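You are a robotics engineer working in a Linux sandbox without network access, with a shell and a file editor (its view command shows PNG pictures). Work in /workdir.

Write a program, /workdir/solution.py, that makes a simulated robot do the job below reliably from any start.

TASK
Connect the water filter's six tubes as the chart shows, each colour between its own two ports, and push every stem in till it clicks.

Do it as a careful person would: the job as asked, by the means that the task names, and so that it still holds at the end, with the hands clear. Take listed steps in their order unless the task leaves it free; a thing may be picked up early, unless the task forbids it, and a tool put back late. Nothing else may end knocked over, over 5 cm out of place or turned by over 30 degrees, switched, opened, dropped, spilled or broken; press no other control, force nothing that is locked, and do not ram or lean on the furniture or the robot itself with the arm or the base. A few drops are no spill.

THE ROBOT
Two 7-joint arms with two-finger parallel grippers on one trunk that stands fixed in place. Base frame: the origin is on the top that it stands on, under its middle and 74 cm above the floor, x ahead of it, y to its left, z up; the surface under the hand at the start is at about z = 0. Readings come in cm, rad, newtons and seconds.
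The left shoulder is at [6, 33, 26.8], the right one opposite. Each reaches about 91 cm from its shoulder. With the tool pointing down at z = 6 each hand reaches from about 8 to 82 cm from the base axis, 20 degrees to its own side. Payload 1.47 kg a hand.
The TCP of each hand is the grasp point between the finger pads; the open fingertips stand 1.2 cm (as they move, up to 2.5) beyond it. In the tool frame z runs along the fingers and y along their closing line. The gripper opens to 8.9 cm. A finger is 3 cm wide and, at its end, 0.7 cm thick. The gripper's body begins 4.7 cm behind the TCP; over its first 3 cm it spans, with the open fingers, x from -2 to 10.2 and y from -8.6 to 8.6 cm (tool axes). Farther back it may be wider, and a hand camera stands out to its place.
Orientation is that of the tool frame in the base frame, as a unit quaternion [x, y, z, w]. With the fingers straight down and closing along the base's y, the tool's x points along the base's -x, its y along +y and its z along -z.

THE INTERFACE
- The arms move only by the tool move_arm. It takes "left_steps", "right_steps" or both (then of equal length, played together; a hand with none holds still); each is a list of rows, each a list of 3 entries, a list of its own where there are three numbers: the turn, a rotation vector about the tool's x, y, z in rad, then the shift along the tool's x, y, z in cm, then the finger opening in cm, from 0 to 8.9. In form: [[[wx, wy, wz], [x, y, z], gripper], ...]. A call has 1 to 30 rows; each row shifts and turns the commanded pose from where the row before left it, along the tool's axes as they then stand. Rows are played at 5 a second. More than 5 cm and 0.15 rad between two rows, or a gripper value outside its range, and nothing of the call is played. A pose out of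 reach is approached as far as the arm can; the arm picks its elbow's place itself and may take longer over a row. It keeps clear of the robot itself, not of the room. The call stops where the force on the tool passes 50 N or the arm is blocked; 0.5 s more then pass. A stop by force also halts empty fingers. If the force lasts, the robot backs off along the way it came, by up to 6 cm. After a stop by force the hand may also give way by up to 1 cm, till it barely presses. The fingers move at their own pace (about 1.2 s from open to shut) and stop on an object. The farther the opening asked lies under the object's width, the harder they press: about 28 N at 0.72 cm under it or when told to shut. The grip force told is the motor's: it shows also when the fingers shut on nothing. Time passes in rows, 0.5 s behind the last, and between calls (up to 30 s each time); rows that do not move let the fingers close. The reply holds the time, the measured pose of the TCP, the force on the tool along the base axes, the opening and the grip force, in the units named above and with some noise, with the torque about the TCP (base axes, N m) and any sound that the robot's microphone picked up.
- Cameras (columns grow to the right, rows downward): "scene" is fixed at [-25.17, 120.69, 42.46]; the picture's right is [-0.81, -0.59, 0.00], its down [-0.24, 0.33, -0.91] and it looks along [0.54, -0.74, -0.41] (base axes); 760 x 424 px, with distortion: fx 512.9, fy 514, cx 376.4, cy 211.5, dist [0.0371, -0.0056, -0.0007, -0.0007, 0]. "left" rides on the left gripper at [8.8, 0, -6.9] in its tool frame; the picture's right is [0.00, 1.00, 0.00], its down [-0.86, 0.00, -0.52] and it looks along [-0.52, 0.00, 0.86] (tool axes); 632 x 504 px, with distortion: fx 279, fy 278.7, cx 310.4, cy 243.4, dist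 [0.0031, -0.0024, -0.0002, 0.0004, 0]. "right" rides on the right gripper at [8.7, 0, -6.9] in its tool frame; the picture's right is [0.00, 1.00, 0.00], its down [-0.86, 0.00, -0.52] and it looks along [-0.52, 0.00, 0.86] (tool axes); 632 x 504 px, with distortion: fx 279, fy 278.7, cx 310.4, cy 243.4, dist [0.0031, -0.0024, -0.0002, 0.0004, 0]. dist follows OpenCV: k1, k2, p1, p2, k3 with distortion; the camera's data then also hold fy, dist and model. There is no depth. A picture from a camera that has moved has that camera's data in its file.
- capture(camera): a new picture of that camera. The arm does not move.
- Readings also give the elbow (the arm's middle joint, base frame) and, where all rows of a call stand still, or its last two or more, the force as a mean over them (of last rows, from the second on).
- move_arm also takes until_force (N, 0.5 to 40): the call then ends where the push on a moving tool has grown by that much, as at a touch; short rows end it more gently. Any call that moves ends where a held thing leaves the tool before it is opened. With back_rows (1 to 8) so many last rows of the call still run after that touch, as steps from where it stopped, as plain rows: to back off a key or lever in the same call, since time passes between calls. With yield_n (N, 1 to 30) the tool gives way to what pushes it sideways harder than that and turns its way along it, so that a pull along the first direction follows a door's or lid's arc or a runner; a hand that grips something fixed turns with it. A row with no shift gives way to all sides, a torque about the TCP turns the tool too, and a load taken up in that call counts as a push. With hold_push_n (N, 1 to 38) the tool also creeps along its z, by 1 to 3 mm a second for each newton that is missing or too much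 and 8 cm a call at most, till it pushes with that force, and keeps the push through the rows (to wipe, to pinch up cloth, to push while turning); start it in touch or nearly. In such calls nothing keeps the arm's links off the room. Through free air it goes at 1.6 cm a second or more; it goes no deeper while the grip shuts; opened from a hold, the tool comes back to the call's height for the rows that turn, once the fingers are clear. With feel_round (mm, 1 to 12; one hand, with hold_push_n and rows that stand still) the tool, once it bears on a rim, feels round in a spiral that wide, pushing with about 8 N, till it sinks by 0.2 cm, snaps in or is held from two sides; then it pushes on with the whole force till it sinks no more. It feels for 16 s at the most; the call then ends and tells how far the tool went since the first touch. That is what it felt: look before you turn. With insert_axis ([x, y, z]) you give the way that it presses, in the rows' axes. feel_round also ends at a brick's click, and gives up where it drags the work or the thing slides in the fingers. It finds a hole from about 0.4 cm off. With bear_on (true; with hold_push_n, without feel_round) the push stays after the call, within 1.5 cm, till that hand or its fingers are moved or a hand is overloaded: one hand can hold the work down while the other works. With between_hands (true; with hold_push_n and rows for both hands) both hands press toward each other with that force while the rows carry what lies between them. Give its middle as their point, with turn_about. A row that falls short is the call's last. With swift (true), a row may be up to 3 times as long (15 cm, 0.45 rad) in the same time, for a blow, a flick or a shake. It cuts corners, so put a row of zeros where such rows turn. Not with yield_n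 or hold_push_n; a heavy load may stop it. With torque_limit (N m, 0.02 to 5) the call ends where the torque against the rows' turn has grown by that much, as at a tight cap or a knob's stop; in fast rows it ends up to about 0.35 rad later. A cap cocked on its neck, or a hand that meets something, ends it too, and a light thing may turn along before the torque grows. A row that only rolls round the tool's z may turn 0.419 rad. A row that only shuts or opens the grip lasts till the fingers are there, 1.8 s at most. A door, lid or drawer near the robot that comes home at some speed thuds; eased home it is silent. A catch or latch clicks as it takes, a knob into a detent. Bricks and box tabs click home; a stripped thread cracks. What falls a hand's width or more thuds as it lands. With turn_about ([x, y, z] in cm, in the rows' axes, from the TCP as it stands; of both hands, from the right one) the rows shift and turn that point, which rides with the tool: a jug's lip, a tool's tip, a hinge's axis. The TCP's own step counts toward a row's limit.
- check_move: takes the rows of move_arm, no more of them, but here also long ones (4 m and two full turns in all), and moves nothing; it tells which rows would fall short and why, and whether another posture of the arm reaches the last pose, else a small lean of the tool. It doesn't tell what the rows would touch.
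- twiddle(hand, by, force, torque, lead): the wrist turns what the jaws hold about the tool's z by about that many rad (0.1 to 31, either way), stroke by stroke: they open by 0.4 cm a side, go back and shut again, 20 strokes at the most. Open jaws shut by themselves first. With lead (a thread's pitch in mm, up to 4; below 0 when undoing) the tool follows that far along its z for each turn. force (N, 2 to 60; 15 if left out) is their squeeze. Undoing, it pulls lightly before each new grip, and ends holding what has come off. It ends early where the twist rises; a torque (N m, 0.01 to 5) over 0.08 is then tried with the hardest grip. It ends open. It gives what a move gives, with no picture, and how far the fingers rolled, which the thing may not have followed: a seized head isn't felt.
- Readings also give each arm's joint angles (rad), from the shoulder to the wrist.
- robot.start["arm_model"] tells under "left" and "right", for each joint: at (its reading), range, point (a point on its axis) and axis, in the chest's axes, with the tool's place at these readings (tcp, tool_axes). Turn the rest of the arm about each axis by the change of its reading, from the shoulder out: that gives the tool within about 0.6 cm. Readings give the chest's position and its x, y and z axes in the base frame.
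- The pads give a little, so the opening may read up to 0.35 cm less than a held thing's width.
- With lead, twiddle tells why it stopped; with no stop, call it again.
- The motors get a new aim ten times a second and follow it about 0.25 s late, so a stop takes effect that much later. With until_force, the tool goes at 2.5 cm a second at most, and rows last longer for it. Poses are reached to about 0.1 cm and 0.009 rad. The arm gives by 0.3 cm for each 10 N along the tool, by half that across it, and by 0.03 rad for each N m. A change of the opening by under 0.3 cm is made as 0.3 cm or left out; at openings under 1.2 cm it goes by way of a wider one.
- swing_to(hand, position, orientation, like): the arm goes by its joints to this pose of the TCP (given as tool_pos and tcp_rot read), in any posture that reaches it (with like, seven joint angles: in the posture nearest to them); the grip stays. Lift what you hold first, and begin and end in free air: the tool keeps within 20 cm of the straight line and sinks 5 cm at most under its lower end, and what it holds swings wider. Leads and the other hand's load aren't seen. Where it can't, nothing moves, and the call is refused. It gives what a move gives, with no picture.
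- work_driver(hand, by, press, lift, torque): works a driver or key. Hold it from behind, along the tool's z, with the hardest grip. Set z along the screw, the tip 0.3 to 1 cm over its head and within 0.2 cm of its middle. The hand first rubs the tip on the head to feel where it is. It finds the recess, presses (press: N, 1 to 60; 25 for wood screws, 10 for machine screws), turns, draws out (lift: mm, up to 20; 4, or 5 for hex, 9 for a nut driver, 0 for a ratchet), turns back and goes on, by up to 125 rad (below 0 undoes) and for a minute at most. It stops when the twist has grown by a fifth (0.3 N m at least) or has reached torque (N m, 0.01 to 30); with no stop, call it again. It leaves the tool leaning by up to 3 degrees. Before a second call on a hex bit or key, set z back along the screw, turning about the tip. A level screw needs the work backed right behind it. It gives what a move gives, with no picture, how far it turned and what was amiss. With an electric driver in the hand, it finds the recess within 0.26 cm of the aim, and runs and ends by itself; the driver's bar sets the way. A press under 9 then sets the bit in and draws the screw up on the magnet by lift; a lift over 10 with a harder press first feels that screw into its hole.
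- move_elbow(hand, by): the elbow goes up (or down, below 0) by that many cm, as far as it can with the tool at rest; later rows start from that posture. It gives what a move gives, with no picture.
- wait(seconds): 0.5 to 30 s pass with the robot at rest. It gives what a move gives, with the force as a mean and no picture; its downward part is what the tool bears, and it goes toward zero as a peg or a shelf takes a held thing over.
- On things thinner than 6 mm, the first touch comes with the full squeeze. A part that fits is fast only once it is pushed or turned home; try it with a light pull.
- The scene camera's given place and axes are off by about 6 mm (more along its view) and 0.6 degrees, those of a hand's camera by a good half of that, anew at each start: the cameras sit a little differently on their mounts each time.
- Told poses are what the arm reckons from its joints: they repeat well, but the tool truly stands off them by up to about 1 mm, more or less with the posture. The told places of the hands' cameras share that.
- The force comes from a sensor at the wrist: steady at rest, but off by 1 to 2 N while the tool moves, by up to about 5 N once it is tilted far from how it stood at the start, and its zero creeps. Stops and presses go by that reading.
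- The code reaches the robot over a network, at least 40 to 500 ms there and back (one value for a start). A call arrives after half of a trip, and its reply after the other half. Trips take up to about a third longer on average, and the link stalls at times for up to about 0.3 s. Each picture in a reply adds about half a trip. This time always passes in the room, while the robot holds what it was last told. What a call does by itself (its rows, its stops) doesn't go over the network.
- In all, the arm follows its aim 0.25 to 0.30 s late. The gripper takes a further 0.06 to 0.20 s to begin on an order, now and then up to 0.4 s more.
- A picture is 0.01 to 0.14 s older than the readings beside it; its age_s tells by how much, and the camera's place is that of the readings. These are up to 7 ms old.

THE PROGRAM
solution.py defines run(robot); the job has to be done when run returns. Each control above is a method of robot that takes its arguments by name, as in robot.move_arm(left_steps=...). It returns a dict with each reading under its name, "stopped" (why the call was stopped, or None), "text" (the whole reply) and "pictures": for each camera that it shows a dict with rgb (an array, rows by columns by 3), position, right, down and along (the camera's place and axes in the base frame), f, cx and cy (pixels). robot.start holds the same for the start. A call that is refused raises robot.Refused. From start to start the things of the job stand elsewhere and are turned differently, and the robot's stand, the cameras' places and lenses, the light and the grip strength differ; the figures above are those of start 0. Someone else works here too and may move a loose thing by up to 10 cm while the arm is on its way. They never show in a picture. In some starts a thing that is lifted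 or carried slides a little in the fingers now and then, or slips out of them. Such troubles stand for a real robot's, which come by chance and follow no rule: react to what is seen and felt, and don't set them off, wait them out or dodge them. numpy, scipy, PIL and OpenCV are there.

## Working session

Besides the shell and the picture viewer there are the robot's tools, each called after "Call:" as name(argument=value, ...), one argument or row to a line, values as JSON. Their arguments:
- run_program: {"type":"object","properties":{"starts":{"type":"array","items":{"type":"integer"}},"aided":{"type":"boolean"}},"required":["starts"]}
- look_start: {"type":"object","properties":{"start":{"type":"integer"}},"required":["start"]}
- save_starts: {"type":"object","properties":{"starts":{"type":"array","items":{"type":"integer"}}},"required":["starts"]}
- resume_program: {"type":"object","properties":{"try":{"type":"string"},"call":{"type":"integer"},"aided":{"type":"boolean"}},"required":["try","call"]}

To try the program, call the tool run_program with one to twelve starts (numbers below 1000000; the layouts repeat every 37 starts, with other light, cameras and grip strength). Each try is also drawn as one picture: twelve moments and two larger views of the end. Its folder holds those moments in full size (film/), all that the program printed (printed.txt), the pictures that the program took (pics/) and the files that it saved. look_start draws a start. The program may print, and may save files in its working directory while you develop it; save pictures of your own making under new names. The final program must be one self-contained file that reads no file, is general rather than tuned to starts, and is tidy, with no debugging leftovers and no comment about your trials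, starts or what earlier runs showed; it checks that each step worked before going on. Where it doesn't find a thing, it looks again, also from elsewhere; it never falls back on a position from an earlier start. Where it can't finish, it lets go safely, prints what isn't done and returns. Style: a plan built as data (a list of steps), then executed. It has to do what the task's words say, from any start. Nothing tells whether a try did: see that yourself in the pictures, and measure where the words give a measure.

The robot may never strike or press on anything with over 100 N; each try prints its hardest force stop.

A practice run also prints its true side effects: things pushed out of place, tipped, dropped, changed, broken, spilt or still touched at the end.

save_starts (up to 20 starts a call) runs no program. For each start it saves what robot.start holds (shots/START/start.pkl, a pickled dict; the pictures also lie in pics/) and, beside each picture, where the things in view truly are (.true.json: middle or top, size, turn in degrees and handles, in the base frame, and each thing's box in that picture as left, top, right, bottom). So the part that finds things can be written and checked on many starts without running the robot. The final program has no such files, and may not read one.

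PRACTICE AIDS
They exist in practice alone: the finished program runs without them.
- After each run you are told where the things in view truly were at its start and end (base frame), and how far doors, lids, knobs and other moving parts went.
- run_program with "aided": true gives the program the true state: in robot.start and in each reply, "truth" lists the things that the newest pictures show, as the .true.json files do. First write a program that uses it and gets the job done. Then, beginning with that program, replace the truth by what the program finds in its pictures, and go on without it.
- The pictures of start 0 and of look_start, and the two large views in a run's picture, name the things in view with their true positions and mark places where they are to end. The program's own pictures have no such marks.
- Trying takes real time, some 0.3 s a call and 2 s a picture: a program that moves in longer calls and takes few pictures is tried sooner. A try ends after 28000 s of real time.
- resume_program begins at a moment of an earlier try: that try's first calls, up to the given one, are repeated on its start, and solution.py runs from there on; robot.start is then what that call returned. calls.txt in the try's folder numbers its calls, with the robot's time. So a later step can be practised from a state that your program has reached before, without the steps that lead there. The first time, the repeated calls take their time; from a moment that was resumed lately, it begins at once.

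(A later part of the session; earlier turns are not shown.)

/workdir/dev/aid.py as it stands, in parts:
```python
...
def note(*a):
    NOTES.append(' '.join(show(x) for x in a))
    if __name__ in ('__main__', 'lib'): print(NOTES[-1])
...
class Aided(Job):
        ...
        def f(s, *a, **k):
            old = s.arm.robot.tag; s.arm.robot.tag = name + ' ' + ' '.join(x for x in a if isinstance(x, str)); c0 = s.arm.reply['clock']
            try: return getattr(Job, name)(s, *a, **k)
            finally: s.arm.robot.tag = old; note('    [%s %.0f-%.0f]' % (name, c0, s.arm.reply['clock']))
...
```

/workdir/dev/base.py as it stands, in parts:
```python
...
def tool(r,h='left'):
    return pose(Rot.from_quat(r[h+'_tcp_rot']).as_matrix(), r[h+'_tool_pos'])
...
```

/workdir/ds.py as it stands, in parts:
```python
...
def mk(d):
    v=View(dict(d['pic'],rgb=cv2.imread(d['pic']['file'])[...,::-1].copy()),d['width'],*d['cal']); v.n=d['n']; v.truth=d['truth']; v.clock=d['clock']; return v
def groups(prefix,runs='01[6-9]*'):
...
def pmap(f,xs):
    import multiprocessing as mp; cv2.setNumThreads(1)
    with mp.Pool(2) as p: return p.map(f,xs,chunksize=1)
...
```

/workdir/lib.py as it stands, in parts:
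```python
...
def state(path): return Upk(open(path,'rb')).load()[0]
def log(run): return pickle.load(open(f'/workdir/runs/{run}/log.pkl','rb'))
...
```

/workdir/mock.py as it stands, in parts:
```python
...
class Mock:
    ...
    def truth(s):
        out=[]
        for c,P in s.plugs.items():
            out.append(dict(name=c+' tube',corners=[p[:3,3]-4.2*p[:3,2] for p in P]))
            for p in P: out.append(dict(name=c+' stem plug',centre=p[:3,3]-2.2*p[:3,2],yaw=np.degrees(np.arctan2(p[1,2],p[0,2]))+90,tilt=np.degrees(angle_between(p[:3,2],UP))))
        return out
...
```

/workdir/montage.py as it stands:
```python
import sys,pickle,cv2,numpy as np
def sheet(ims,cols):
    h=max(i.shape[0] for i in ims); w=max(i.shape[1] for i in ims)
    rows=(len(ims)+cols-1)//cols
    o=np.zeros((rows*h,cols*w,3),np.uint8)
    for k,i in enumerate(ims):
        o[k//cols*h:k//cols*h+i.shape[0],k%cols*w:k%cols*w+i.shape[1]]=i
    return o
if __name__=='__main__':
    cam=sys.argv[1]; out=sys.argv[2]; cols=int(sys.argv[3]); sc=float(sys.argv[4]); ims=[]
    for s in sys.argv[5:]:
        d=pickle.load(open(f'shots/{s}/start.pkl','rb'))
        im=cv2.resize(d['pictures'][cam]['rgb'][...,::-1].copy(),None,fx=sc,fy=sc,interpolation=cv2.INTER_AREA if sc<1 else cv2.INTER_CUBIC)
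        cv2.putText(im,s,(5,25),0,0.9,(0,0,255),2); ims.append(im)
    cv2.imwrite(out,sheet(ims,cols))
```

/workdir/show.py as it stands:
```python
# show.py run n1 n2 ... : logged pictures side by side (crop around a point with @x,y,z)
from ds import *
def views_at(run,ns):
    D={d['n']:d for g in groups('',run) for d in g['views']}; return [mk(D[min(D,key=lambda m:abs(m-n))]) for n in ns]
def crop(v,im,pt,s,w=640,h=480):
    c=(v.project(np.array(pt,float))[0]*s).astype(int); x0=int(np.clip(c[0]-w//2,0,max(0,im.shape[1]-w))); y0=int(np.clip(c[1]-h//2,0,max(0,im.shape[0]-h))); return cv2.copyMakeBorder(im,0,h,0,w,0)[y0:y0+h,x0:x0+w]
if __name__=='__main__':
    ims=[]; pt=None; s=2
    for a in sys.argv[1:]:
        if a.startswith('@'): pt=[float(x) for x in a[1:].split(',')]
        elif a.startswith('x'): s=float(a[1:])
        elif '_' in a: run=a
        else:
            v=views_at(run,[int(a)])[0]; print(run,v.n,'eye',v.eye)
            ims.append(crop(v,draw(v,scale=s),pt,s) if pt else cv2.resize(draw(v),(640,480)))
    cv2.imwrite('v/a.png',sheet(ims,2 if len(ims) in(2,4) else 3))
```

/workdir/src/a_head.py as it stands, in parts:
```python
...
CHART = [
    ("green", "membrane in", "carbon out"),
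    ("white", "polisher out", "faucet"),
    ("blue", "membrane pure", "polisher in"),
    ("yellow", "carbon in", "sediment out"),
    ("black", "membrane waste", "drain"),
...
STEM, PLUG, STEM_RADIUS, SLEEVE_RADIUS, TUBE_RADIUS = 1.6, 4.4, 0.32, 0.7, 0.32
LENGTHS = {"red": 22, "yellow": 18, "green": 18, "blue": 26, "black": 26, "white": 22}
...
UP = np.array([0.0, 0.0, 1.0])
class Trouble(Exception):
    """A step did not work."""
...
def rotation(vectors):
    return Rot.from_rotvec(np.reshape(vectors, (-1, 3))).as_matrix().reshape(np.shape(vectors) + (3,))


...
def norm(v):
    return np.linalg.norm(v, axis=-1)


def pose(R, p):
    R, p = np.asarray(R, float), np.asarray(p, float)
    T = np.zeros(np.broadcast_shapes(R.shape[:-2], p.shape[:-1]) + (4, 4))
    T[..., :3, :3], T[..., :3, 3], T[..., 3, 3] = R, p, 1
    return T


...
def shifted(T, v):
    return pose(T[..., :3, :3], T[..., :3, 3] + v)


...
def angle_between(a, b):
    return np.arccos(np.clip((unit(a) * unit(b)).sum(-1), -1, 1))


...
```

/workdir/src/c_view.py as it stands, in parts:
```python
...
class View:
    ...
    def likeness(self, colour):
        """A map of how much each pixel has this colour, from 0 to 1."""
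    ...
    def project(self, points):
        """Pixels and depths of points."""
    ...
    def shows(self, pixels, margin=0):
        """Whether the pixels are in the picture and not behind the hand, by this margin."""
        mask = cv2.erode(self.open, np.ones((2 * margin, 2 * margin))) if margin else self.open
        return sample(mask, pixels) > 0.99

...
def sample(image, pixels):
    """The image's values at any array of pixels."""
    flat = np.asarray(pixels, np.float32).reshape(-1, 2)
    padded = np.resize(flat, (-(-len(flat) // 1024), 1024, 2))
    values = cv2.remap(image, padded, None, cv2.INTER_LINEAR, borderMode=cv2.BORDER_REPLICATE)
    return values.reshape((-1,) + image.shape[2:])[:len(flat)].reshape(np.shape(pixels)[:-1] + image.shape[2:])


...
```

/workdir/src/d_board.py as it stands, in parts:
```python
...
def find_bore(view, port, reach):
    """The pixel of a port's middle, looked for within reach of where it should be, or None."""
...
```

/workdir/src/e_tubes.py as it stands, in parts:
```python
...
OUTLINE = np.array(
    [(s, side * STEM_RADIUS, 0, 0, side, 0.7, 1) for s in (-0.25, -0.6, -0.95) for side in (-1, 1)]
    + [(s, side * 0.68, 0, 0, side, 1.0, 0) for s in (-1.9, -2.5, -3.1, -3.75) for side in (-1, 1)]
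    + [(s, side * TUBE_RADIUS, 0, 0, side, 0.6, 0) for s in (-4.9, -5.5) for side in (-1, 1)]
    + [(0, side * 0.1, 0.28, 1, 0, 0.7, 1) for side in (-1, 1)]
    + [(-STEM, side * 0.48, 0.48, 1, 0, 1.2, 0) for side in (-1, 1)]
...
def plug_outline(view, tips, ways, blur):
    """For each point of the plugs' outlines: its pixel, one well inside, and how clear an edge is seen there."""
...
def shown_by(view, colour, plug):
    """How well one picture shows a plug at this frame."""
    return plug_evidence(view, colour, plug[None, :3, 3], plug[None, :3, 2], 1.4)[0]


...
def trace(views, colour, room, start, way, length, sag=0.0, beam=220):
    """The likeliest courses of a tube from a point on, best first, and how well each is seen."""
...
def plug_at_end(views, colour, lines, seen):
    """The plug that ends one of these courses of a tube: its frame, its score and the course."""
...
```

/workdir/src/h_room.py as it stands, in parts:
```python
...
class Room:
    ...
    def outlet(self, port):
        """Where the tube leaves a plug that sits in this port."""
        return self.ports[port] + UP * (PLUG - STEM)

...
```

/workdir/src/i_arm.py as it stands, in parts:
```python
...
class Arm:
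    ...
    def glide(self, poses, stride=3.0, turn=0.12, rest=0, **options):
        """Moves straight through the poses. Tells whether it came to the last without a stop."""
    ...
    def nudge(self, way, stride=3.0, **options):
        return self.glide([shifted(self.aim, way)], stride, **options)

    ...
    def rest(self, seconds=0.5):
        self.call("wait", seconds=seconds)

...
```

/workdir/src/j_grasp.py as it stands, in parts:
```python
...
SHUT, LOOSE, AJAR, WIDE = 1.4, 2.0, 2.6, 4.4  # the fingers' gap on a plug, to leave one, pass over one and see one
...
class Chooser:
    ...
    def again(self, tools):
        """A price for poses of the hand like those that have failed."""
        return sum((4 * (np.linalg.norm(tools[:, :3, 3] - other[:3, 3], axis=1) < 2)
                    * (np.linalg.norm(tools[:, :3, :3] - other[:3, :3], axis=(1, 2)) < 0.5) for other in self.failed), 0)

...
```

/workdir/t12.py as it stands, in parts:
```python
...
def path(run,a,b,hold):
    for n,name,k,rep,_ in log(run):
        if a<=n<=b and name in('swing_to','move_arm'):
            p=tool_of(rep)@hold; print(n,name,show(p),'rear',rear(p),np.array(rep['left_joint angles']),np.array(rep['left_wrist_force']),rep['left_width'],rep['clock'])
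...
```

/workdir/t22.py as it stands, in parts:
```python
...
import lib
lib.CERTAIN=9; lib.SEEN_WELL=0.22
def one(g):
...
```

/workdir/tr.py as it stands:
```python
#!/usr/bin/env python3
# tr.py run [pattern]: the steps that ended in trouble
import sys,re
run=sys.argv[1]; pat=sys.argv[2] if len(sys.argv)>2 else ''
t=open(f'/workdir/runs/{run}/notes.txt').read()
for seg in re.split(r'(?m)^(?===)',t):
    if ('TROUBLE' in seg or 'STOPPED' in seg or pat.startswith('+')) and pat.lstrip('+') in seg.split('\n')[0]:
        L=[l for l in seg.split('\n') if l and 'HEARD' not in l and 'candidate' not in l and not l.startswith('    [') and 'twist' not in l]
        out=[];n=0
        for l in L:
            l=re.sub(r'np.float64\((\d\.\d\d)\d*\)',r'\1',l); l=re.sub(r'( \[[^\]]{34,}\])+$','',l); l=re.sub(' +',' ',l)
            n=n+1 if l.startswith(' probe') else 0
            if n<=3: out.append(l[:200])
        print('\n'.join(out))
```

```bash
cd /workdir; cp -r src src_old3; cat > src/k_push.py <<'E'
# ---------------------------------------------------------------- putting a held plug into its port

CAUGHT, ENTERED = 0.42, 0.65  # how deep a stem is that sticks in the bore's mouth, and one that is surely in it


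class Search:
    """Where the bore may be, as reckoned for the tip, from how deep the stem got at each touch."""

    def __init__(self, middle, spread):
        xy, z = np.arange(-1.0, 1.01, 0.04), np.arange(-0.6, 0.61, 0.05)
        self.cells = np.stack(np.meshgrid(xy, xy, z, indexing="ij"), -1)
        distance = np.einsum("...i,ij,...j", self.cells - middle, np.linalg.inv(spread), self.cells - middle)
        self.odds = (1 + distance / 5) ** -4

    def best(self):
        chance = ndimage.gaussian_filter(self.odds.sum(2), 1.5)
        i, j = np.unravel_index(chance.argmax(), chance.shape)
        near = self.odds[max(i - 2, 0):i + 3, max(j - 2, 0):j + 3].sum((0, 1))
        return np.r_[self.cells[i, j, 0, :2], near @ self.cells[0, 0, :, 2] / near.sum()]

    def touched(self, tip):
        """Takes in a touch that ended with the tip here, outside the bore."""
        miss = norm(self.cells[..., :2] - tip[:2])
        sunk = np.interp(miss, [0.06, 0.2], [0.15, 0.0])
        fits = np.exp(-0.5 * ((self.cells[..., 2] - sunk - tip[2]) / (0.035 + 0.3 * sunk)) ** 2) + 0.01
        self.odds *= fits * np.interp(miss, [0.05, 0.13, 0.95, 1.2], [0.05, 1, 1, 0.05])
        self.odds = ndimage.gaussian_filter(self.odds / self.odds.sum(), (0.4, 0.4, 0.3))


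def give(tool, force):
    """How far the arm gives under a force."""
    return 0.015 * (force + tool[:3, 2] * (tool[:3, 2] @ force))


def push_on(arm, unloaded, more, farther):
    """One step down, by so much more force and so much farther, that also eases the force from the side."""
    aside = (arm.force - unloaded) * [1, 1, 0]
    aside *= 1.2 * min(1, 6 / max(norm(aside), 1))
    arm.nudge(give(arm.aim, aside - more * UP) - farther * UP, 0.16, rest=2)
    return arm.force - unloaded


def push_in(arm, rim, hold, unloaded):
    """Pushes the stem on till it clicks and is home, or goes no farther. Tells whether it clicked, and its depth."""
    arm.sounds, force, depth = "", np.zeros(3), 0
    for _ in range(24):
        if force[2] < 4:
            force = push_on(arm, unloaded, 0, 0.26 if depth > 0.6 else 0.18)
        else:
            force = push_on(arm, unloaded, 6 if norm(force[:2]) < 2.5 else 1.5, 0.04)
        depth = rim - (arm.pose @ hold)[2, 3]
        note("  push %.2f" % depth, force, arm.sounds.strip(), arm.width)
        clicked = "snap" in arm.sounds or "click" in arm.sounds
        if clicked or force[2] > (8.5 if depth < ENTERED else 36) or depth > STEM + 0.9 or arm.width < SHUT - 0.3:
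            break
    firm = np.clip(force[2] + 6, 16, 34)
    for _ in range(3):
        if clicked and force[2] < firm:
            force = push_on(arm, unloaded, 5, 0.04)
            note("  more %.2f" % (rim - (arm.pose @ hold)[2, 3]), force)
    arm.nudge(give(arm.aim, UP * max(0, force[2] - 2)), 0.3, rest=2)
    return clicked, depth


def straighten(arm, mouth, rim, hold, unloaded):
    """Tilts a plug that sticks askew one way and the other, and pushes again. Tells what push_in tells."""
    plug = arm.pose @ hold
    askew = np.sign((mouth - plug[:3, 3]) @ plug[:3, 0])
    for tilt in (-0.11 * askew, 0.22 * askew):
        arm.nudge(UP * max(0, rim - 0.7 - (arm.pose @ hold)[2, 3]), 0.3)
        R = rotation(tilt * plug[:3, 1])
        arm.glide([pose(R, mouth - R @ mouth) @ arm.aim], 0.3, 0.04, rest=2)
        note("  tilt", tilt, arm.force - unloaded)
        clicked, depth = push_in(arm, rim, hold, unloaded)
        if clicked or depth > STEM + 0.9:
            break
    return clicked, depth


def seat(arm, port, hold, offset):
    """Touches the port lightly, here and there, till the stem sinks in, and pushes it home.

    The search begins at the offset from where the port should be. Tells the offset at which the stem went in.
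    """
    level, unloaded, side = arm.aim, arm.force, (arm.aim @ hold)[:3, 0]
    search = Search(offset, 0.08 ** 2 * np.eye(3) + 0.12 ** 2 * np.outer(side, side))
    for _ in range(24):
        guess = search.best()
        above = shifted(level, port + guess + 0.35 * UP - (level @ hold)[:3, 3])
        arm.glide([shifted(arm.aim, UP * max(0, above[2, 3] - arm.aim[2, 3])), above], 0.5, rest=1)
        miss = (above - arm.pose)[:3, 3] * [1, 1, 0]
        arm.nudge(0.6 * miss - 1.3 * UP, 0.05, until_force=4.5)
        tip = (arm.pose @ hold)[:3, 3] - port
        note("  probe", guess, "->", tip, arm.force)
        if arm.width < SHUT - 0.3:
            raise Trouble("the plug left the fingers")
        if tip[2] < guess[2] - 0.18:
            arm.rest()
            rim = port[2] + guess[2]
            clicked, depth = push_in(arm, rim, hold, unloaded)
            if not clicked and CAUGHT < depth < STEM + 0.9:
                clicked, depth = straighten(arm, port, rim, hold, unloaded)
            if clicked:
                return tip * [1, 1, 0]
            if depth > ENTERED:
                raise Trouble("the stem did not click")
        search.touched(tip)
    raise Trouble("the bore was not found")


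E
export OMP_NUM_THREADS=1 OPENBLAS_NUM_THREADS=1; sed -i "s/lib.CERTAIN=9; lib.SEEN_WELL=0.22/lib.CERTAIN=9/" t22.py; time python3 t22.py
```

```text
red 20 time 1.6
  true [0.58 0.58 0.6  0.61 0.61 0.62 0.62 0.62 0.63 0.63 0.63 0.63 0.63 0.63 0.63 0.63 0.63 0.64 0.64 0.64]
  false [0.2  0.2  0.2  0.2  0.21 0.21 0.3  0.3  0.3  0.3  0.31 0.31]
  margin [0.27 0.31 0.32 0.33 0.33 0.33 0.37 0.4 ]
yellow 31 time 1.1
  true [0.51 0.52 0.55 0.55 0.55 0.56 0.56 0.56 0.56 0.56 0.56 0.57 0.57 0.57 0.57 0.57 0.57 0.57 0.57 0.57 0.57 0.57 0.58 0.58 0.58 0.58 0.58 0.58 0.59 0.59 0.59]
  false [0.16 0.16 0.16 0.16 0.17 0.17 0.17 0.18 0.18 0.2  0.25 0.29]
  margin [0.29 0.33 0.36 0.37 0.37 0.38 0.38 0.39]
green 25 time 0.7
  true [0.4  0.4  0.43 0.44 0.44 0.44 0.48 0.49 0.56 0.58 0.58 0.59 0.59 0.61 0.61]
  false [0.16 0.16 0.17 0.17 0.18 0.18 0.18 0.18 0.2  0.2  0.2  0.22]
  margin [0.22 0.23 0.23 0.24 0.25 0.28 0.3  0.32]
blue 34 time 1.6
  true [0.61 0.62 0.63 0.64 0.64 0.64 0.64 0.64 0.64 0.64 0.64 0.64 0.65 0.65 0.65 0.65 0.65 0.65 0.65 0.65 0.65 0.65 0.66 0.66 0.66 0.66 0.66 0.66 0.66 0.67 0.67 0.67 0.67 0.68]
  false [0.3  0.31 0.32 0.33 0.33 0.34 0.34 0.34 0.35 0.36 0.36 0.36]
  margin [0.27 0.28 0.3  0.31 0.31 0.31 0.32 0.32]
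black 145 time 1.2
  true [0.49 0.57 0.58 0.58 0.58 0.59 0.59 0.6  0.6  0.61 0.61 0.61 0.61 0.62 0.62 0.62 0.64 0.64 0.65 0.65 0.65 0.66 0.66 0.66 0.66 0.66 0.66 0.67 0.67 0.67 0.67 0.67 0.67 0.67 0.67 0.68 0.68 0.68 0.69 0.7 ]
  false [0.35 0.35 0.36 0.37 0.37 0.37 0.38 0.38 0.38 0.38 0.4  0.54]
  margin [0.04 0.17 0.2  0.2  0.26 0.27 0.28 0.28]
white 57 time 1.6
  true [0.58 0.58 0.58 0.58 0.59 0.59 0.63 0.63 0.63 0.64 0.64 0.64 0.64 0.65 0.65 0.65 0.65 0.65 0.65 0.65 0.66 0.66 0.66 0.66 0.66 0.66 0.66 0.67 0.67 0.67 0.67 0.67 0.67 0.67 0.68 0.68 0.68 0.68 0.68 0.68 0.68]
  false [0.36 0.36 0.36 0.37 0.37 0.37 0.37 0.38 0.39 0.41 0.45 0.47]
  margin [0.16 0.17 0.22 0.26 0.27 0.28 0.28 0.29]
real	3m29.301s
user	6m45.302s
sys	0m5.854s
```

```bash
cd /workdir; export OMP_NUM_THREADS=1 OPENBLAS_NUM_THREADS=1; cat > t40.py <<'E'
from ds import *
def true_rear(job,truth,c,port):
    o=job.room.outlet(port)
    if c+' tube' not in truth: return None
    P=[np.array(p['centre']) for p in truth.get(c+' stem plug',[]) if norm(p['centre']-o)>4]
    if P: return P[0],2.2
    k=np.array(truth[c+' tube'][0]['corners']); return k[norm(k-o).argmax()],4.2
def one(g):
    job=state(g['state'][0]); room=job.room; t=g['tag'].split(); c=t[1]; port=' '.join(t[2:]); nx=[a for a in g['after'][:1] if a['tag'].startswith('look_across')]
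    if not nx: return []
    views=[mk(d) for d in g['views'][-2:]+nx[0]['views'][-1:]]
    lines,seen=trace(views,c,room,room.outlet(port),UP,LENGTHS[c]+1.6)
    plug,score,line,sn=plug_at_end(views,c,lines,seen); e=true_rear(job,views[-1].truth,c,port); e0=true_rear(job,views[0].truth,c,port)
    sh=np.array([shown_by(v,c,plug) for v in views])
    er=-1 if e is None else norm(plug[:3,3]-e[1]*plug[:3,2]-e[0])
    ang=np.degrees([angle_between(views[-1].eye-plug[:3,3],v.eye-plug[:3,3]) for v in views[:2]])
    return [(g['run'][2:],views[-1].n,c,er,score,sn,sh,ang,-1 if e is None or e0 is None or e[1]!=e0[1] else norm(e[0]-e0[0]))]
if __name__=='__main__':
    R=sum(pmap(one,groups('find_free',sys.argv[1])),[])
    for c in LENGTHS:
        print(c,'good:',' '.join('%.1f(%.2f,%.2f,%.2f)'%(r[3],r[5],r[6][2],r[6][:2].max()) for r in R if r[2]==c and 0<=r[3]<0.45))
        for r in R:
            if r[2]==c and not (0<=r[3]<0.45): print('  %s %d err %.1f score %.2f seen %.2f shown %s ang %s moved %.1f'%(r[0],r[1],*r[3:]))
E
time python3 t40.py '01[67]*'
```

```text
red good: 0.1(0.44,0.74,0.60) 0.2(0.43,0.68,0.34) 0.2(0.50,0.76,0.72) 0.4(0.43,0.73,0.57) 0.1(0.41,0.69,0.57) 0.1(0.41,0.79,0.53) 0.2(0.45,0.67,0.54) 0.1(0.47,0.70,0.62) 0.2(0.47,0.78,0.58) 0.1(0.58,0.81,0.76) 0.3(0.49,0.66,0.42) 0.2(0.37,0.80,0.72) 0.1(0.45,0.63,0.61) 0.1(0.48,0.65,0.63) 0.3(0.44,0.72,0.56) 0.3(0.41,0.65,0.55) 0.1(0.45,0.66,0.66) 0.1(0.49,0.79,0.76) 0.2(0.39,0.56,0.47) 0.2(0.47,0.78,0.67) 0.2(0.46,0.81,0.56) 0.2(0.42,0.63,0.46)
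  6_start7 600 err 1.3 score 0.31 seen 0.34 shown [0.01 0.61 0.77] ang [22.78 48.54] moved 3.1
yellow good: 0.1(0.43,0.68,0.66) 0.1(0.50,0.71,0.68) 0.2(0.45,0.71,0.68) 0.1(0.47,0.68,0.67) 0.1(0.50,0.66,0.67) 0.2(0.49,0.74,0.67) 0.2(0.40,0.75,0.56) 0.2(0.47,0.73,0.75) 0.1(0.48,0.77,0.65) 0.2(0.51,0.79,0.72) 0.1(0.49,0.72,0.71) 0.2(0.37,0.70,0.61) 0.1(0.49,0.62,0.66) 0.1(0.49,0.57,0.70) 0.1(0.45,0.65,0.72) 0.2(0.48,0.70,0.74) 0.1(0.49,0.60,0.72) 0.1(0.46,0.61,0.68) 0.2(0.48,0.69,0.76) 0.1(0.45,0.68,0.73) 0.1(0.46,0.66,0.67)
green good: 0.1(0.45,0.81,0.68) 0.1(0.46,0.81,0.63) 0.2(0.55,0.69,0.65) 0.2(0.51,0.84,0.54) 0.0(0.35,0.66,0.64) 0.1(0.53,0.72,0.66) 0.1(0.45,0.71,0.67) 0.1(0.56,0.70,0.78) 0.2(0.57,0.74,0.67) 0.1(0.44,0.85,0.73) 0.1(0.41,0.70,0.65) 0.1(0.33,0.68,0.58) 0.1(0.48,0.65,0.69) 0.1(0.50,0.67,0.74) 0.1(0.50,0.71,0.73) 0.1(0.48,0.64,0.58) 0.2(0.48,0.62,0.59) 0.2(0.48,0.76,0.74) 0.0(0.43,0.76,0.71) 0.1(0.54,0.67,0.77) 0.1(0.52,0.65,0.78) 0.1(0.57,0.70,0.74)
blue good: 0.2(0.44,0.76,0.72) 0.1(0.37,0.67,0.51) 0.2(0.34,0.63,0.59) 0.1(0.35,0.69,0.56) 0.2(0.40,0.68,0.57) 0.0(0.49,0.72,0.55) 0.2(0.41,0.75,0.61) 0.1(0.37,0.68,0.58) 0.2(0.39,0.68,0.56) 0.3(0.32,0.74,0.57) 0.4(0.38,0.72,0.49) 0.1(0.40,0.74,0.48) 0.1(0.43,0.65,0.53) 0.1(0.40,0.77,0.68) 0.1(0.46,0.66,0.65) 0.2(0.30,0.71,0.67) 0.2(0.40,0.73,0.54) 0.2(0.41,0.75,0.57) 0.2(0.40,0.66,0.57)
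black good: 0.2(0.42,0.65,0.52) 0.0(0.34,0.75,0.56) 0.1(0.40,0.63,0.61) 0.2(0.42,0.70,0.56) 0.4(0.35,0.29,0.52) 0.2(0.43,0.71,0.54) 0.2(0.37,0.79,0.44) 0.1(0.43,0.55,0.49) 0.2(0.39,0.68,0.62) 0.1(0.34,0.75,0.63) 0.4(0.34,0.70,0.65) 0.1(0.41,0.58,0.69) 0.4(0.45,0.65,0.52) 0.0(0.34,0.80,0.72) 0.2(0.42,0.77,0.54) 0.2(0.46,0.78,0.62)
  6_start2 553 err 0.6 score 0.54 seen 0.36 shown [0.37 0.52 0.69] ang [40.91 53.48] moved 0.0
  6_start35 452 err 3.9 score 0.34 seen 0.37 shown [0.2  0.4  0.44] ang [39.96  8.93] moved 0.0
  6_start5 533 err 0.8 score 0.25 seen 0.31 shown [0.31 0.33 0.27] ang [55.81 64.55] moved 0.0
  7_start24 565 err 0.6 score 0.54 seen 0.38 shown [0.52 0.54 0.61] ang [58.05 79.51] moved 0.0
  7_start31 454 err 5.1 score 0.19 seen 0.37 shown [0.17 0.32 0.23] ang [ 84.72 106.64] moved 0.0
  7_start7 570 err 0.6 score 0.63 seen 0.41 shown [0.53 0.52 0.77] ang [41.78 61.53] moved 0.0
white good: 0.3(0.36,0.58,0.52) 0.3(0.36,0.20,0.55) 0.1(0.41,0.56,0.51) 0.2(0.42,0.72,0.67) 0.4(0.36,0.20,0.54) 0.2(0.35,0.57,0.56) 0.3(0.40,0.50,0.60) 0.2(0.42,0.36,0.65) 0.2(0.39,0.66,0.64) 0.1(0.33,0.63,0.49) 0.2(0.36,0.64,0.52) 0.3(0.42,0.73,0.71) 0.2(0.34,0.55,0.27) 0.2(0.33,0.60,0.42) 0.1(0.30,0.47,0.60) 0.1(0.36,0.49,0.50) 0.1(0.33,0.68,0.60) 0.0(0.32,0.65,0.61) 0.1(0.36,0.53,0.56) 0.2(0.33,0.75,0.65) 0.3(0.40,0.36,0.53) 0.2(0.34,0.69,0.66) 0.2(0.30,0.64,0.66) 0.2(0.32,0.71,0.58)
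  7_start28 187 err 14.4 score 0.29 seen 0.38 shown [0.47 0.41 0.2 ] ang [154.71 114.2 ] moved 3.8
real	0m39.584s
user	1m12.671s
sys	0m3.989s
```

```bash
cd /workdir; export OMP_NUM_THREADS=1 OPENBLAS_NUM_THREADS=1; python3 show.py 017_start0 $(python3 -c "
from ds import *
print(' '.join(str(d['n']) for d in groups('inspect','017_start0')[0]['views']))") | tail -9
```

```text
017_start0 731 eye [51.35 64.72 24.58]
017_start0 734 eye [41.08 82.29 24.55]
017_start0 737 eye [41.16 66.34 24.55]
017_start0 740 eye [20.78 66.3  24.52]
017_start0 743 eye [20.76 56.36 24.52]
017_start0 746 eye [41.09 56.47 24.58]
017_start0 749 eye [43.33 49.22 24.56]
017_start0 752 eye [50.94 31.66 27.46]
017_start0 755 eye [31.03 48.13 48.38]
```

View /workdir/v/a.png

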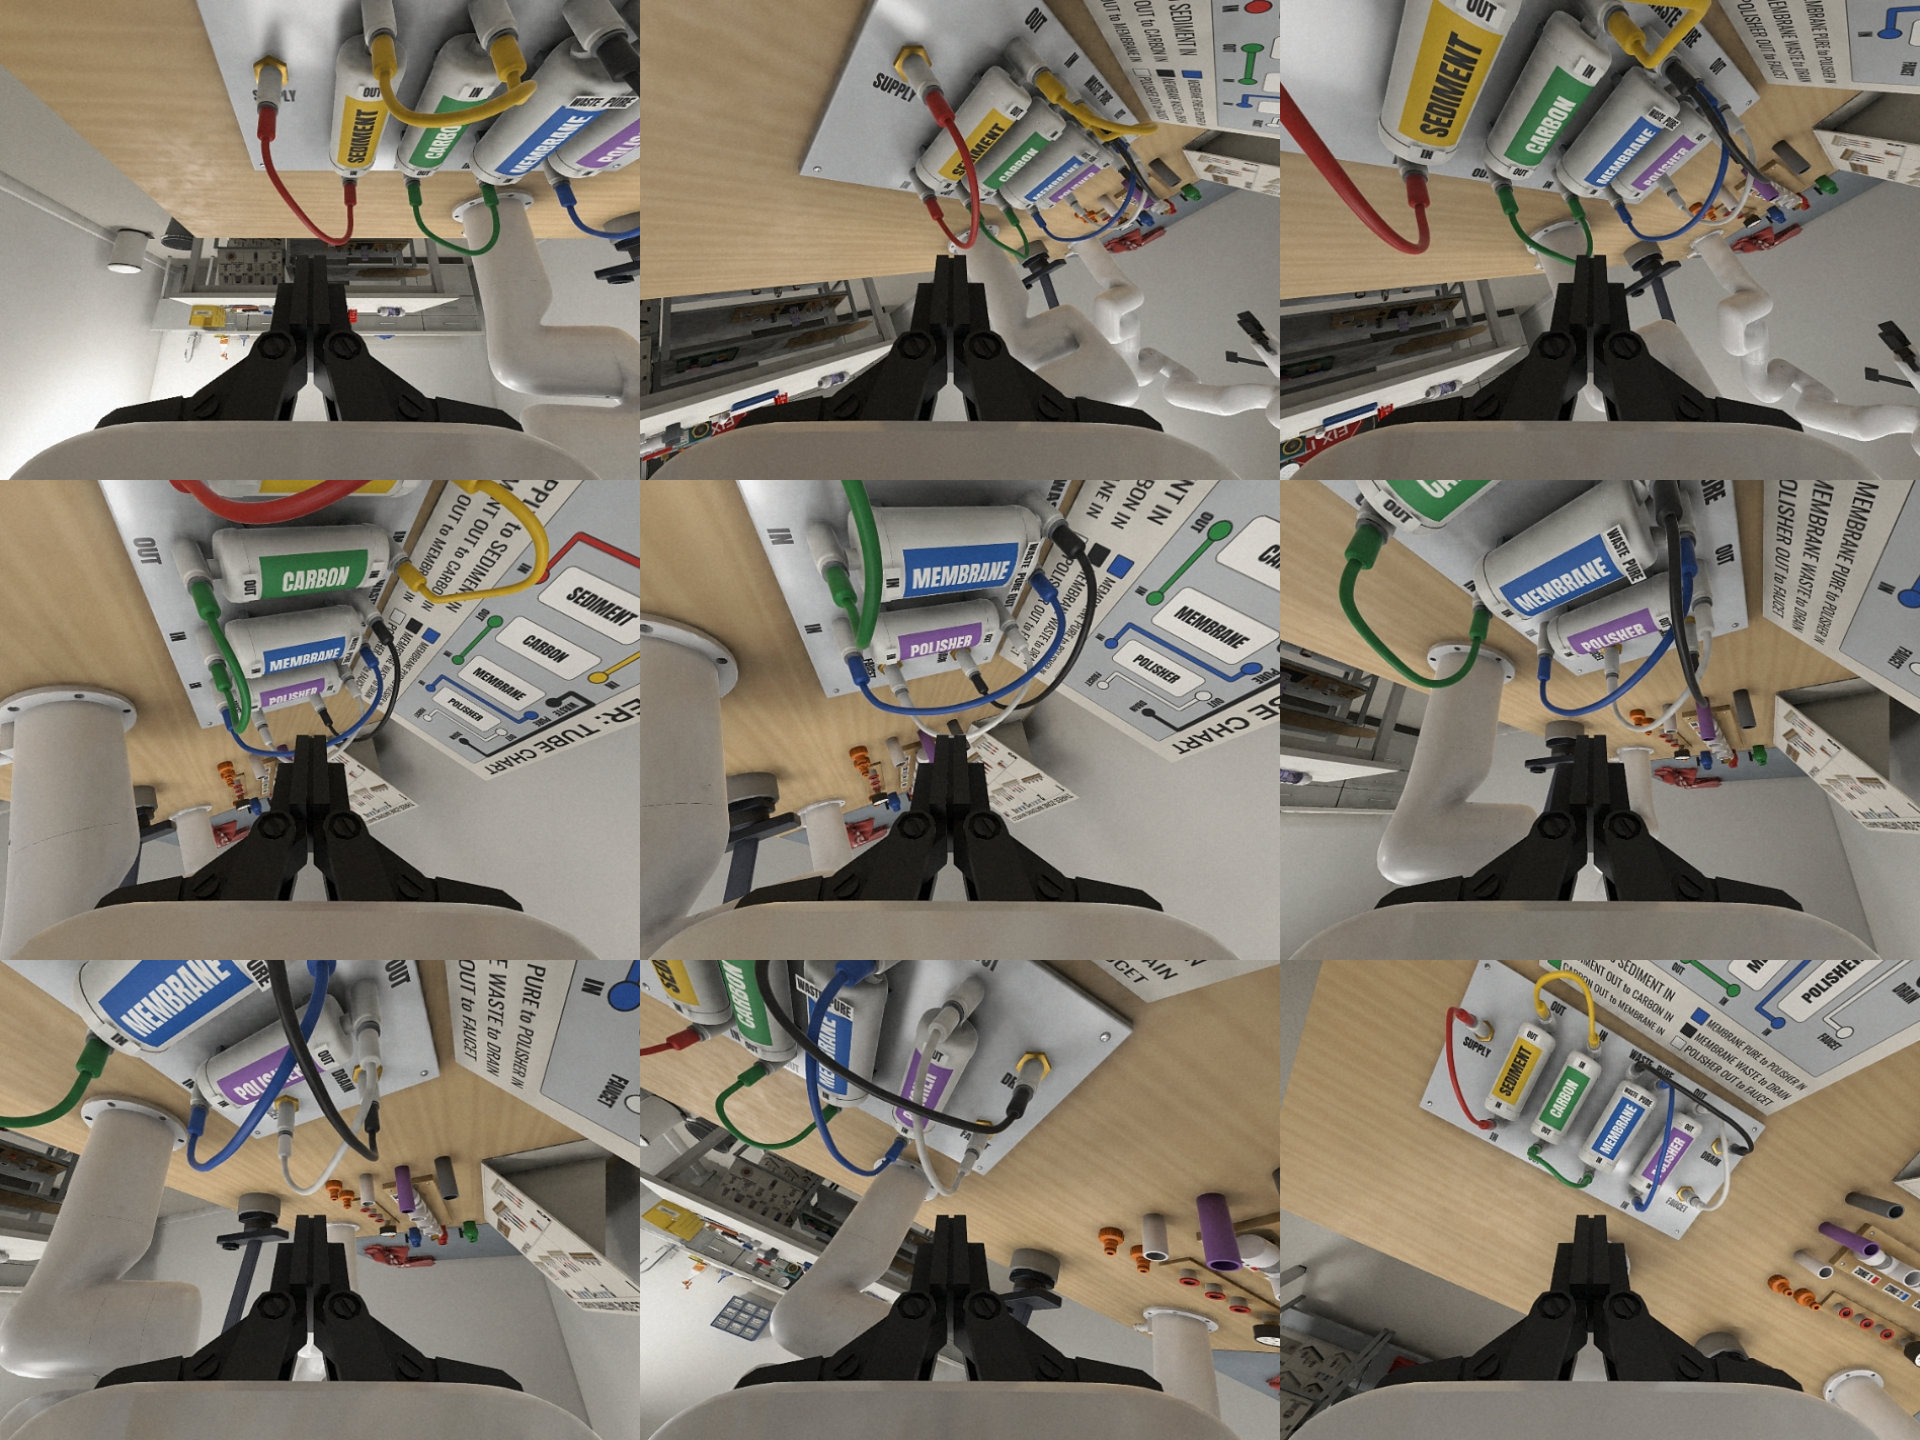

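```bash
cd /workdir; export OMP_NUM_THREADS=1 OPENBLAS_NUM_THREADS=1; cat > t41.py <<'E'
from ds import *
col={p:c for c,*ps in CHART for p in ps}
def one(g):
    job=state(sorted(glob.glob('runs/'+g['run']+'/state*.pkl'),key=os.path.getmtime)[-1]); room=job.room; V=[mk(d) for d in g['views']]; out=[]
    for p,x in room.ports.items():
        hs=np.arange(-0.6,1.7,0.05); tips=x+UP*(hs[:,None]-STEM); ways=np.tile(-UP,(len(hs),1)); S=[]
        use=[v for v in V[:-1] if v.shows(v.project(x+UP*np.array([[0],[4]]))[0]).all() and norm(v.eye-x)<36 and angle_between(v.eye-x,UP)>0.4]
        for v in use:
            outline,deep,edges=plug_outline(v,tips,ways,1.4); w=OUTLINE[:,5]*(1-OUTLINE[:,6])
            S.append(((0.15+0.85*sample(v.likeness(col[p]),deep))*edges)@w/w.sum())
        S=np.mean(S,0) if S else hs*0; b=sum(find_bore(v,x,0.3) is not None for v in V)
        out.append('%s%s %d %.2f/%.2f%s'%(col[p][0] if col[p]!='black' else 'k','' if p in room.filled else '(EMPTY)',len(use),hs[S.argmax()],S.max(),' BORE%d'%b if b else ''))
    return g['run'][9:]+' '+' | '.join(out)
if __name__=='__main__':
    print('\n'.join(pmap(one,groups('inspect','017*'))))
E
time python3 t41.py
```

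```text
0 r 2 0.05/0.66 | w 3 0.10/0.40 | k 3 0.05/0.55 | r 3 0.00/0.70 | y 2 -0.05/0.59 | g 3 0.10/0.65 | y 4 -0.15/0.54 | g 5 0.05/0.62 | k 5 -0.30/0.53 | b 4 -0.35/0.43 | b 5 -0.15/0.59 | w 5 -0.15/0.38
10 r 2 0.05/0.61 | w 3 0.10/0.32 | k 3 0.10/0.52 | r 2 0.00/0.55 | y 3 -0.20/0.53 | g 3 -0.10/0.61 | y 3 -0.10/0.53 | g 4 0.05/0.62 | k 5 -0.15/0.56 | b 6 -0.10/0.46 | b 5 0.05/0.55 | w 5 0.05/0.39
16 r 2 -0.20/0.61 | w 3 -0.05/0.37 | k 3 0.05/0.51 | r 2 -0.05/0.53 | y 3 -0.20/0.54 | g 3 0.10/0.63 | y 3 -0.15/0.48 | g 4 0.05/0.62 | k 5 -0.15/0.57 | b 5 -0.15/0.46 | b 5 0.05/0.58 | w 5 0.00/0.39
2 r 2 -0.35/0.58 | w(EMPTY) 2 -0.50/0.14 BORE4 | k 3 0.15/0.59 | r 2 -0.25/0.61 | y(EMPTY) 3 -0.30/0.03 BORE5 | g 4 0.15/0.56 | y 2 -0.10/0.58 | g 4 -0.20/0.54 | k 4 -0.15/0.43 | b 4 -0.15/0.39 | b 4 0.10/0.42 | w 4 -0.15/0.40
21 r 2 -0.25/0.61 | w 4 0.15/0.42 | k 4 0.15/0.59 | r 4 -0.25/0.62 | y 2 -0.35/0.53 | g 5 0.00/0.68 | y 3 -0.10/0.55 | g(EMPTY) 5 -0.20/0.02 BORE5 | k 5 -0.15/0.58 | b 6 -0.05/0.46 | b 3 0.05/0.50 | w 5 -0.15/0.41
24 r 2 0.10/0.59 | w 3 0.10/0.37 | k 3 0.10/0.52 | r 2 -0.05/0.53 | y 3 -0.25/0.54 | g 3 0.15/0.65 | y 3 -0.15/0.52 | g 4 0.15/0.59 | k 5 -0.15/0.50 | b 6 0.20/0.42 | b 5 0.05/0.54 | w 5 -0.05/0.39
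28 r 2 0.10/0.69 | w 5 0.15/0.39 | k 4 0.15/0.60 | r 3 0.05/0.58 | y 3 -0.05/0.54 | g 5 -0.05/0.67 | y 5 0.05/0.49 | g 5 0.00/0.73 | k 6 -0.30/0.42 | b 6 -0.15/0.35 | b 4 0.05/0.59 | w 5 0.15/0.30
3 r 2 -0.15/0.62 | w 3 0.05/0.36 | k 3 -0.10/0.46 | r 3 -0.05/0.64 | y 2 0.10/0.54 | g 4 0.15/0.65 | y 4 -0.25/0.51 | g 4 0.20/0.62 | k 5 -0.20/0.55 | b 6 -0.05/0.46 | b 5 0.00/0.54 | w 5 -0.10/0.35
31 r 2 0.10/0.58 | w 3 0.00/0.47 | k 3 -0.20/0.64 | r 2 -0.25/0.58 | y 3 -0.30/0.54 | g 3 0.05/0.64 | y 3 0.10/0.53 | g 4 0.05/0.55 | k 5 -0.20/0.53 | b(EMPTY) 6 1.65/0.03 BORE4 | b(EMPTY) 5 -0.30/0.02 BORE8 | w 5 0.15/0.41
7 r 2 0.05/0.61 | w 3 0.00/0.36 | k 3 0.15/0.44 | r 2 -0.05/0.57 | y 3 -0.25/0.50 | g 3 -0.05/0.63 | y 3 0.05/0.51 | g 4 -0.10/0.62 | k 5 -0.15/0.53 | b 6 -0.05/0.44 | b 5 0.05/0.55 | w 5 -0.20/0.38
real	0m10.004s
user	0m16.324s
sys	0m1.452s
```

```bash
cd /workdir; grep -h "REFUSED\|STOPPED\|CAUGHT" runs/017*/notes.txt | cut -c1-260 | sort | uniq -c | head -20; grep -c REFUSED runs/017*/notes.txt; grep TROUBLE runs/017*/notes.txt | cut -c6-120; python3 tr.py 017_start3 | grep -v probe | head -30
```

```text
      1   CAUGHT [ 0.1  0.5 -1. ]
      1   CAUGHT [-1.1 -2.3  3.2]
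      1   CAUGHT [-2.2 -1.5  2.7]
      1 REFUSED 105 swing_to it found no way there; nothing moved
      1 REFUSED 132 swing_to it found no way there; nothing moved
      1 REFUSED 133 swing_to it found no way there; nothing moved
      1 REFUSED 165 swing_to it found no way there; nothing moved
      1 REFUSED 233 swing_to it found no way there; nothing moved
      1 REFUSED 274 swing_to it found no way there; nothing moved
      1 REFUSED 276 swing_to it found no way there; nothing moved
      1 REFUSED 280 swing_to it found no way there; nothing moved
      1 REFUSED 282 swing_to it found no way there; nothing moved
      1 REFUSED 346 swing_to it found no way there; nothing moved
      1 REFUSED 387 swing_to it found no way there; nothing moved
      1 REFUSED 402 swing_to it found no way there; nothing moved
      1 REFUSED 580 swing_to it found no way there; nothing moved
      1 REFUSED 72 swing_to it found no way there; nothing moved
      1 REFUSED 76 swing_to it found no way there; nothing moved
      1 REFUSED 80 swing_to it found no way there; nothing moved
      1 REFUSED 83 swing_to it found no way there; nothing moved
runs/017_start0/notes.txt:2
runs/017_start10/notes.txt:2
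runs/017_start16/notes.txt:1
runs/017_start2/notes.txt:3
runs/017_start21/notes.txt:1
runs/017_start24/notes.txt:3
runs/017_start28/notes.txt:0
runs/017_start3/notes.txt:5
runs/017_start31/notes.txt:1
runs/017_start7/notes.txt:1
017_start0/notes.txt:TROUBLE 174 the plug is not where it was
017_start16/notes.txt:TROUBLE 172 the plug is not where it was
017_start16/notes.txt:TROUBLE 360 the plug is not in the fingers
017_start2/notes.txt:TROUBLE 136 the plug is not in the fingers
017_start2/notes.txt:TROUBLE 198 the free plug is not seen
017_start2/notes.txt:TROUBLE 219 the free plug is not seen
017_start2/notes.txt:TROUBLE 242 the free plug is not seen
017_start2/notes.txt:TROUBLE 420 there is no way to take the free plug
017_start2/notes.txt:TROUBLE 429 there is no way to take the free plug
017_start2/notes.txt:TROUBLE 438 there is no way to take the free plug
017_start21/notes.txt:TROUBLE 69 the tube is not seen
017_start21/notes.txt:TROUBLE 118 the tube is not seen
017_start21/notes.txt:TROUBLE 169 the tube is not seen
017_start21/notes.txt:TROUBLE 218 the tube is not seen
017_start21/notes.txt:TROUBLE 270 the tube is not seen
017_start21/notes.txt:TROUBLE 456 the plug is not in the fingers
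017_start24/notes.txt:TROUBLE 91 there is no room for the fingers
017_start24/notes.txt:TROUBLE 208 the plug is not where it was
017_start28/notes.txt:TROUBLE 187 the plug is not where it was
017_start3/notes.txt:TROUBLE 277 the arm did not get through with the plug
017_start3/notes.txt:TROUBLE 754 the bore was not found
017_start31/notes.txt:TROUBLE 227 there is no way to take the tube
017_start31/notes.txt:TROUBLE 236 there is no way to take the tube
017_start31/notes.txt:TROUBLE 245 there is no way to take the tube
017_start31/notes.txt:TROUBLE 254 there is no way to take the tube
017_start31/notes.txt:TROUBLE 263 there is no way to take the tube
017_start31/notes.txt:TROUBLE 272 there is no way to take the tube
017_start31/notes.txt:TROUBLE 454 the plug is not where it was
== plug_in blue membrane pure polisher in at call 256 clock 404.20 real 1097.72
 loose blue <[21.87 18.62 0.7 ] z az-180 pol90 x az-90> <[55.68 18.13 0.7 ] z az1 pol90 x az-89>
first blue membrane pure 1.39 0.24 <[0.72 0. 4.72] z az0 pol34 x az0> <[55.68 18.13 0.7 ] z az1 pol90 x az91> <[39.92 42.09 4.66] z az-180 pol180 x az60>
 last look <[55.71 18.07 0.82] z az0 pol87 x az178> 0.75 0.74 0.01 [0.62 0.59] moved [0.12 0.06 0.03]
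 TRUE in hand tip [ 0.02 0.1 -0.12] ang [0.05 0.84] w 1.41
REFUSED 274 swing_to it found no way there; nothing moved
REFUSED 276 swing_to it found no way there; nothing moved
TROUBLE 277 the arm did not get through with the plug
lay 5.34 <[52.77 11. 1.01] z az0 pol90 x az0>
REFUSED 280 swing_to it found no way there; nothing moved
REFUSED 282 swing_to it found no way there; nothing moved
== plug_in red supply sediment in at call 661 clock 1039.50 real 2931.22
 free red <[37.58 53.53 26.61] z az-32 pol52 x az-120> 0.33 0.48 [0.43 0.34]
second red supply 2.00 <[2.4 0. 4.14] z az0 pol45 x az0> <[37.58 53.53 26.61] z az-32 pol52 x az124> <[34.28 68.48 4.66] z az-126 pol180 x az75>
 across <[39.71 52.73 23.75] z az-33 pol54 x az123> 0.51 drift 0.01 1.44
 last look <[40.93 53.22 22.06] z az-22 pol71 x az108> 0.60 0.61 0.10 [0.55] moved [-1.29 -1.33 0.29]
 TRUE in hand tip [-0.31 0.07 -0.17] ang [-7.79 0.6 ] w 1.36
 held -0.25 TRUE in hand tip [-0.22 -0.08 -0.24] ang [-6.74 -2.04] w 1.36
 push 0.35 [-2.11 -0.1 3.79] 1.36
 push 0.40 [-2.23 -0.62 7.06] 1.36
 push 0.48 [-1.26 -0.16 8.42] 1.36
 push 0.52 [-1.83 0.4 11.27] 1.36
 push 0.40 [-0.79 -0.96 5.21] 1.36
 push 0.45 [-0.34 0.8 6.18] 1.36
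 push 0.48 [-0.75 0.46 8.66] 1.36
 push 0.38 [-0.71 -0.55 5.04] 1.36
 push 0.40 [0.08 1.08 5.75] 1.36
 push 0.48 [-0.5 0.43 9.12] 1.36
 push 0.36 [-2.01 1.35 1. ] 1.36
 push 0.40 [-1.67 0.52 4.27] 1.36
```

```bash
cd /workdir; export OMP_NUM_THREADS=1 OPENBLAS_NUM_THREADS=1; cat > t42.py <<'E'
from lib import *
for r in sorted(glob.glob('runs/'+sys.argv[1])):
    L=log(r[5:]); D={e[0]:e for e in L}
    for n in range(2,max(D)):
        if n not in D:
            p=max(m for m in D if m<n and 'left_tool_pos' in D[m][3]); a=D[p][3]; b=D[n+1]
            print(r[9:],n,D[p][2]['tag'][:16],np.array(a['left_tool_pos']).round(0),np.array(a['left_joint angles']),'->',np.array(b[3]['left_tool_pos']).round(0),np.array(b[3]['left_joint angles']),len(b[2].get('left_steps',[])),b[3]['stopped'],'OOR' if 'out of reach' in b[3]['text'] else '')
E
python3 t42.py '017*'; python3 - <<'E'
import pickle
L=pickle.load(open('/workdir/runs/017_start3/log.pkl','rb'))
for e in L:
    if e[0] in (275,277): print(e[3]['text'][:700])
E
```

```text
start0 133  [12. 18. 33.] [ 1.86 -0.87 -1.04  2.37  0.24  1.95 -2.02] -> [36. 30. 35.] [ 0.56 -0.59 -0.28  2.2  -0.21  1.58  0.68] 30 None 
start0 580 find_free black  [39. 29. 50.] [ 0.65 -0.19 -0.06  1.55 -0.63  2.09  1.93] -> [20. 43. 49.] [ 1.04 -1.57 -0.    2.26 -0.77  2.02  1.1 ] 12 None 
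start10 85 take green [16. 43. 53.] [-0.4  -0.5   0.01  1.6  -0.27  2.53 -0.71] -> [28. 41. 35.] [-0.04  0.33  0.34  2.15 -0.72  2.62 -0.45] 14 None 
start10 402 take yellow [33. 41. 54.] [-0.34 -0.5   0.    1.6   0.06  1.9   0.89] -> [42. 45. 25.] [ 0.09  0.57  0.27  2.14 -1.26  2.31 -0.36] 24 None 
start16 132  [14. 17. 33.] [ 1.75 -0.91 -1.05  2.37  0.24  1.89 -1.95] -> [36. 30. 35.] [ 0.5  -0.59 -0.26  2.2  -0.19  1.56  0.68] 30 None 
start2 80 take green [17. 40. 53.] [-0.18 -0.5   0.    1.6  -0.28  2.56  0.09] -> [28. 39. 35.] [ 0.14  0.31  0.22  2.18 -0.72  2.59 -0.47] 18 None 
start2 233 find_free white  [43. 52. 85.] [-0.12 -0.55 -0.25  1.7  -1.42  0.23  0.69] -> [40. 33. 54.] [ 0.33 -0.27 -0.2   1.37 -0.11  1.98 -0.44] 17 None 
start2 387  [16. 19. 33.] [ 2.44 -0.91 -1.15  2.11 -0.07  2.23 -2.2 ] -> [13.  6. 55.] [ 1.7  -0.51 -0.05  1.6  -0.36  1.94 -0.53] 20 None 
start21 346  [11. 17. 33.] [ 1.71 -0.95 -0.96  2.47  0.28  1.83 -1.9 ] -> [36. 30. 35.] [ 0.49 -0.59 -0.25  2.2  -0.17  1.55  0.68] 30 None 
start24 87 take green [18. 40. 53.] [-0.12 -0.5   0.01  1.6  -0.29  2.49 -0.09] -> [28. 37. 26.] [ 0.19  0.58  0.25  2.22 -0.64  2.48 -0.16] 18 None 
start24 105 look_across gree [23. 33. 34.] [ 0.93 -0.86  0.29  2.69 -0.69  2.04 -2.13] -> [25. 36. 26.] [ 0.43  0.44  0.31  2.49 -0.7   2.36 -0.11] 14 None 
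start24 165  [ 9. 22. 33.] [ 1.73 -0.89 -0.9   2.45  0.24  2.06 -2.1 ] -> [35. 30. 35.] [ 0.47 -0.59 -0.22  2.21 -0.18  1.58  0.64] 30 None 
start3 83 take green [18. 43. 53.] [-0.29 -0.5  -0.01  1.6  -0.31  2.46 -0.59] -> [27. 38. 27.] [ 0.11  0.47  0.35  2.29 -0.65  2.44 -0.15] 16 None 
start3 274  [51. 18. 33.] [-1.06 -0.81  0.93  2.28 -1.9  -0.6   2.38] -> [54. 39. 58.] [-2.18 -1.34  0.48  1.76 -1.6  -1.2   3.06] 11 None 
start3 276  [54. 39. 58.] [-2.18 -1.34  0.48  1.76 -1.6  -1.2   3.06] -> [53. 40. 58.] [-2.24 -1.34  0.46  1.76 -1.58 -1.27  3.06] 11 None OOR
start3 280  [53. 40. 58.] [-2.22 -1.32  0.48  1.74 -1.6  -1.25  3.06] -> [40. 48. 91.] [-1.97 -0.61  0.37  1.45 -1.13 -0.84  2.87] 16 None 
start3 282  [40. 48. 91.] [-1.97 -0.61  0.37  1.45 -1.13 -0.84  2.87] -> [37. 11. 29.] [ 0.46 -0.82  0.38  2.83 -0.85  0.53  1.45] 24 None 
start31 76 take green [15. 43. 53.] [-0.32 -0.5  -0.    1.6  -0.35  2.54 -0.68] -> [27. 39. 34.] [ 0.04  0.28  0.37  2.29 -0.74  2.58 -0.39] 15 None 
start7 72 take green [18. 43. 53.] [-0.23 -0.5  -0.    1.6  -0.32  2.48 -0.58] -> [27. 37. 25.] [ 0.21  0.55  0.38  2.37 -0.73  2.45 -0.18] 18 None 
clock: 432.1
left_tool_pos: [53.72, 38.74, 58.08]
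left_tcp_rot: [0.665, 0.359, 0.644, -0.118]
left_wrist_force: [-0.3, 0.8, -1.2]
left_moment: [0.1, -0.2, -0.14]
left_width: 1.41
left_grip_force: 27.7
left_joint angles: [-2.18, -1.337, 0.485, 1.763, -1.6, -1.197, 3.065]
left_elbow: [23.71, 11.9, 38.1]
right_tool_pos: [30.0, -31.99, 44.98]
right_tcp_rot: [0.0, 1.0, 0.0, 0.0]
right_wrist_force: [-0.5, 0.0, 0.1]
right_moment: [0.0, -0.07, 0.0]
right_width: 8.88
right_grip_force: 0.1
right_joint angles: [0.466, -0.712, -0.211, 1.972, -0.143, 1.866, -2.878]
right_elbow: [-7.11, -40.78, 52.31]
left joints allow a turn about the tool's z of: [6.283, 0.0]
chest position: [-0.02, -0.01, 26.8]
chest a
clock: 432.9
left_tool_pos: [53.25, 39.66, 57.51]
left_tcp_rot: [0.671, 0.372, 0.63, -0.117]
left_wrist_force: [-0.4, 0.8, -0.9]
left_moment: [0.06, -0.15, -0.14]
left_width: 1.41
left_grip_force: 28.1
left_joint angles: [-2.239, -1.344, 0.464, 1.759, -1.576, -1.269, 3.065]
left_elbow: [24.91, 12.9, 37.9]
left hand out of reach, approached as far as the arm can: row 1 (row 1: joint 7 at its end (1 is at the shoulder); short by 2.0 cm and 0.087 rad)
right_tool_pos: [30.0, -31.98, 44.99]
right_tcp_rot: [0.0, 1.0, 0.0, 0.0]
right_wrist_force: [-0.5, -0.1, 0.0]
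right_moment: [0.01, -0.07, -0.01]
right_width: 8.88
right_grip_force: 0.1
right_joint angles: [0.466, -0.71, -0.211, 1.972, -0.143, 1.8
```

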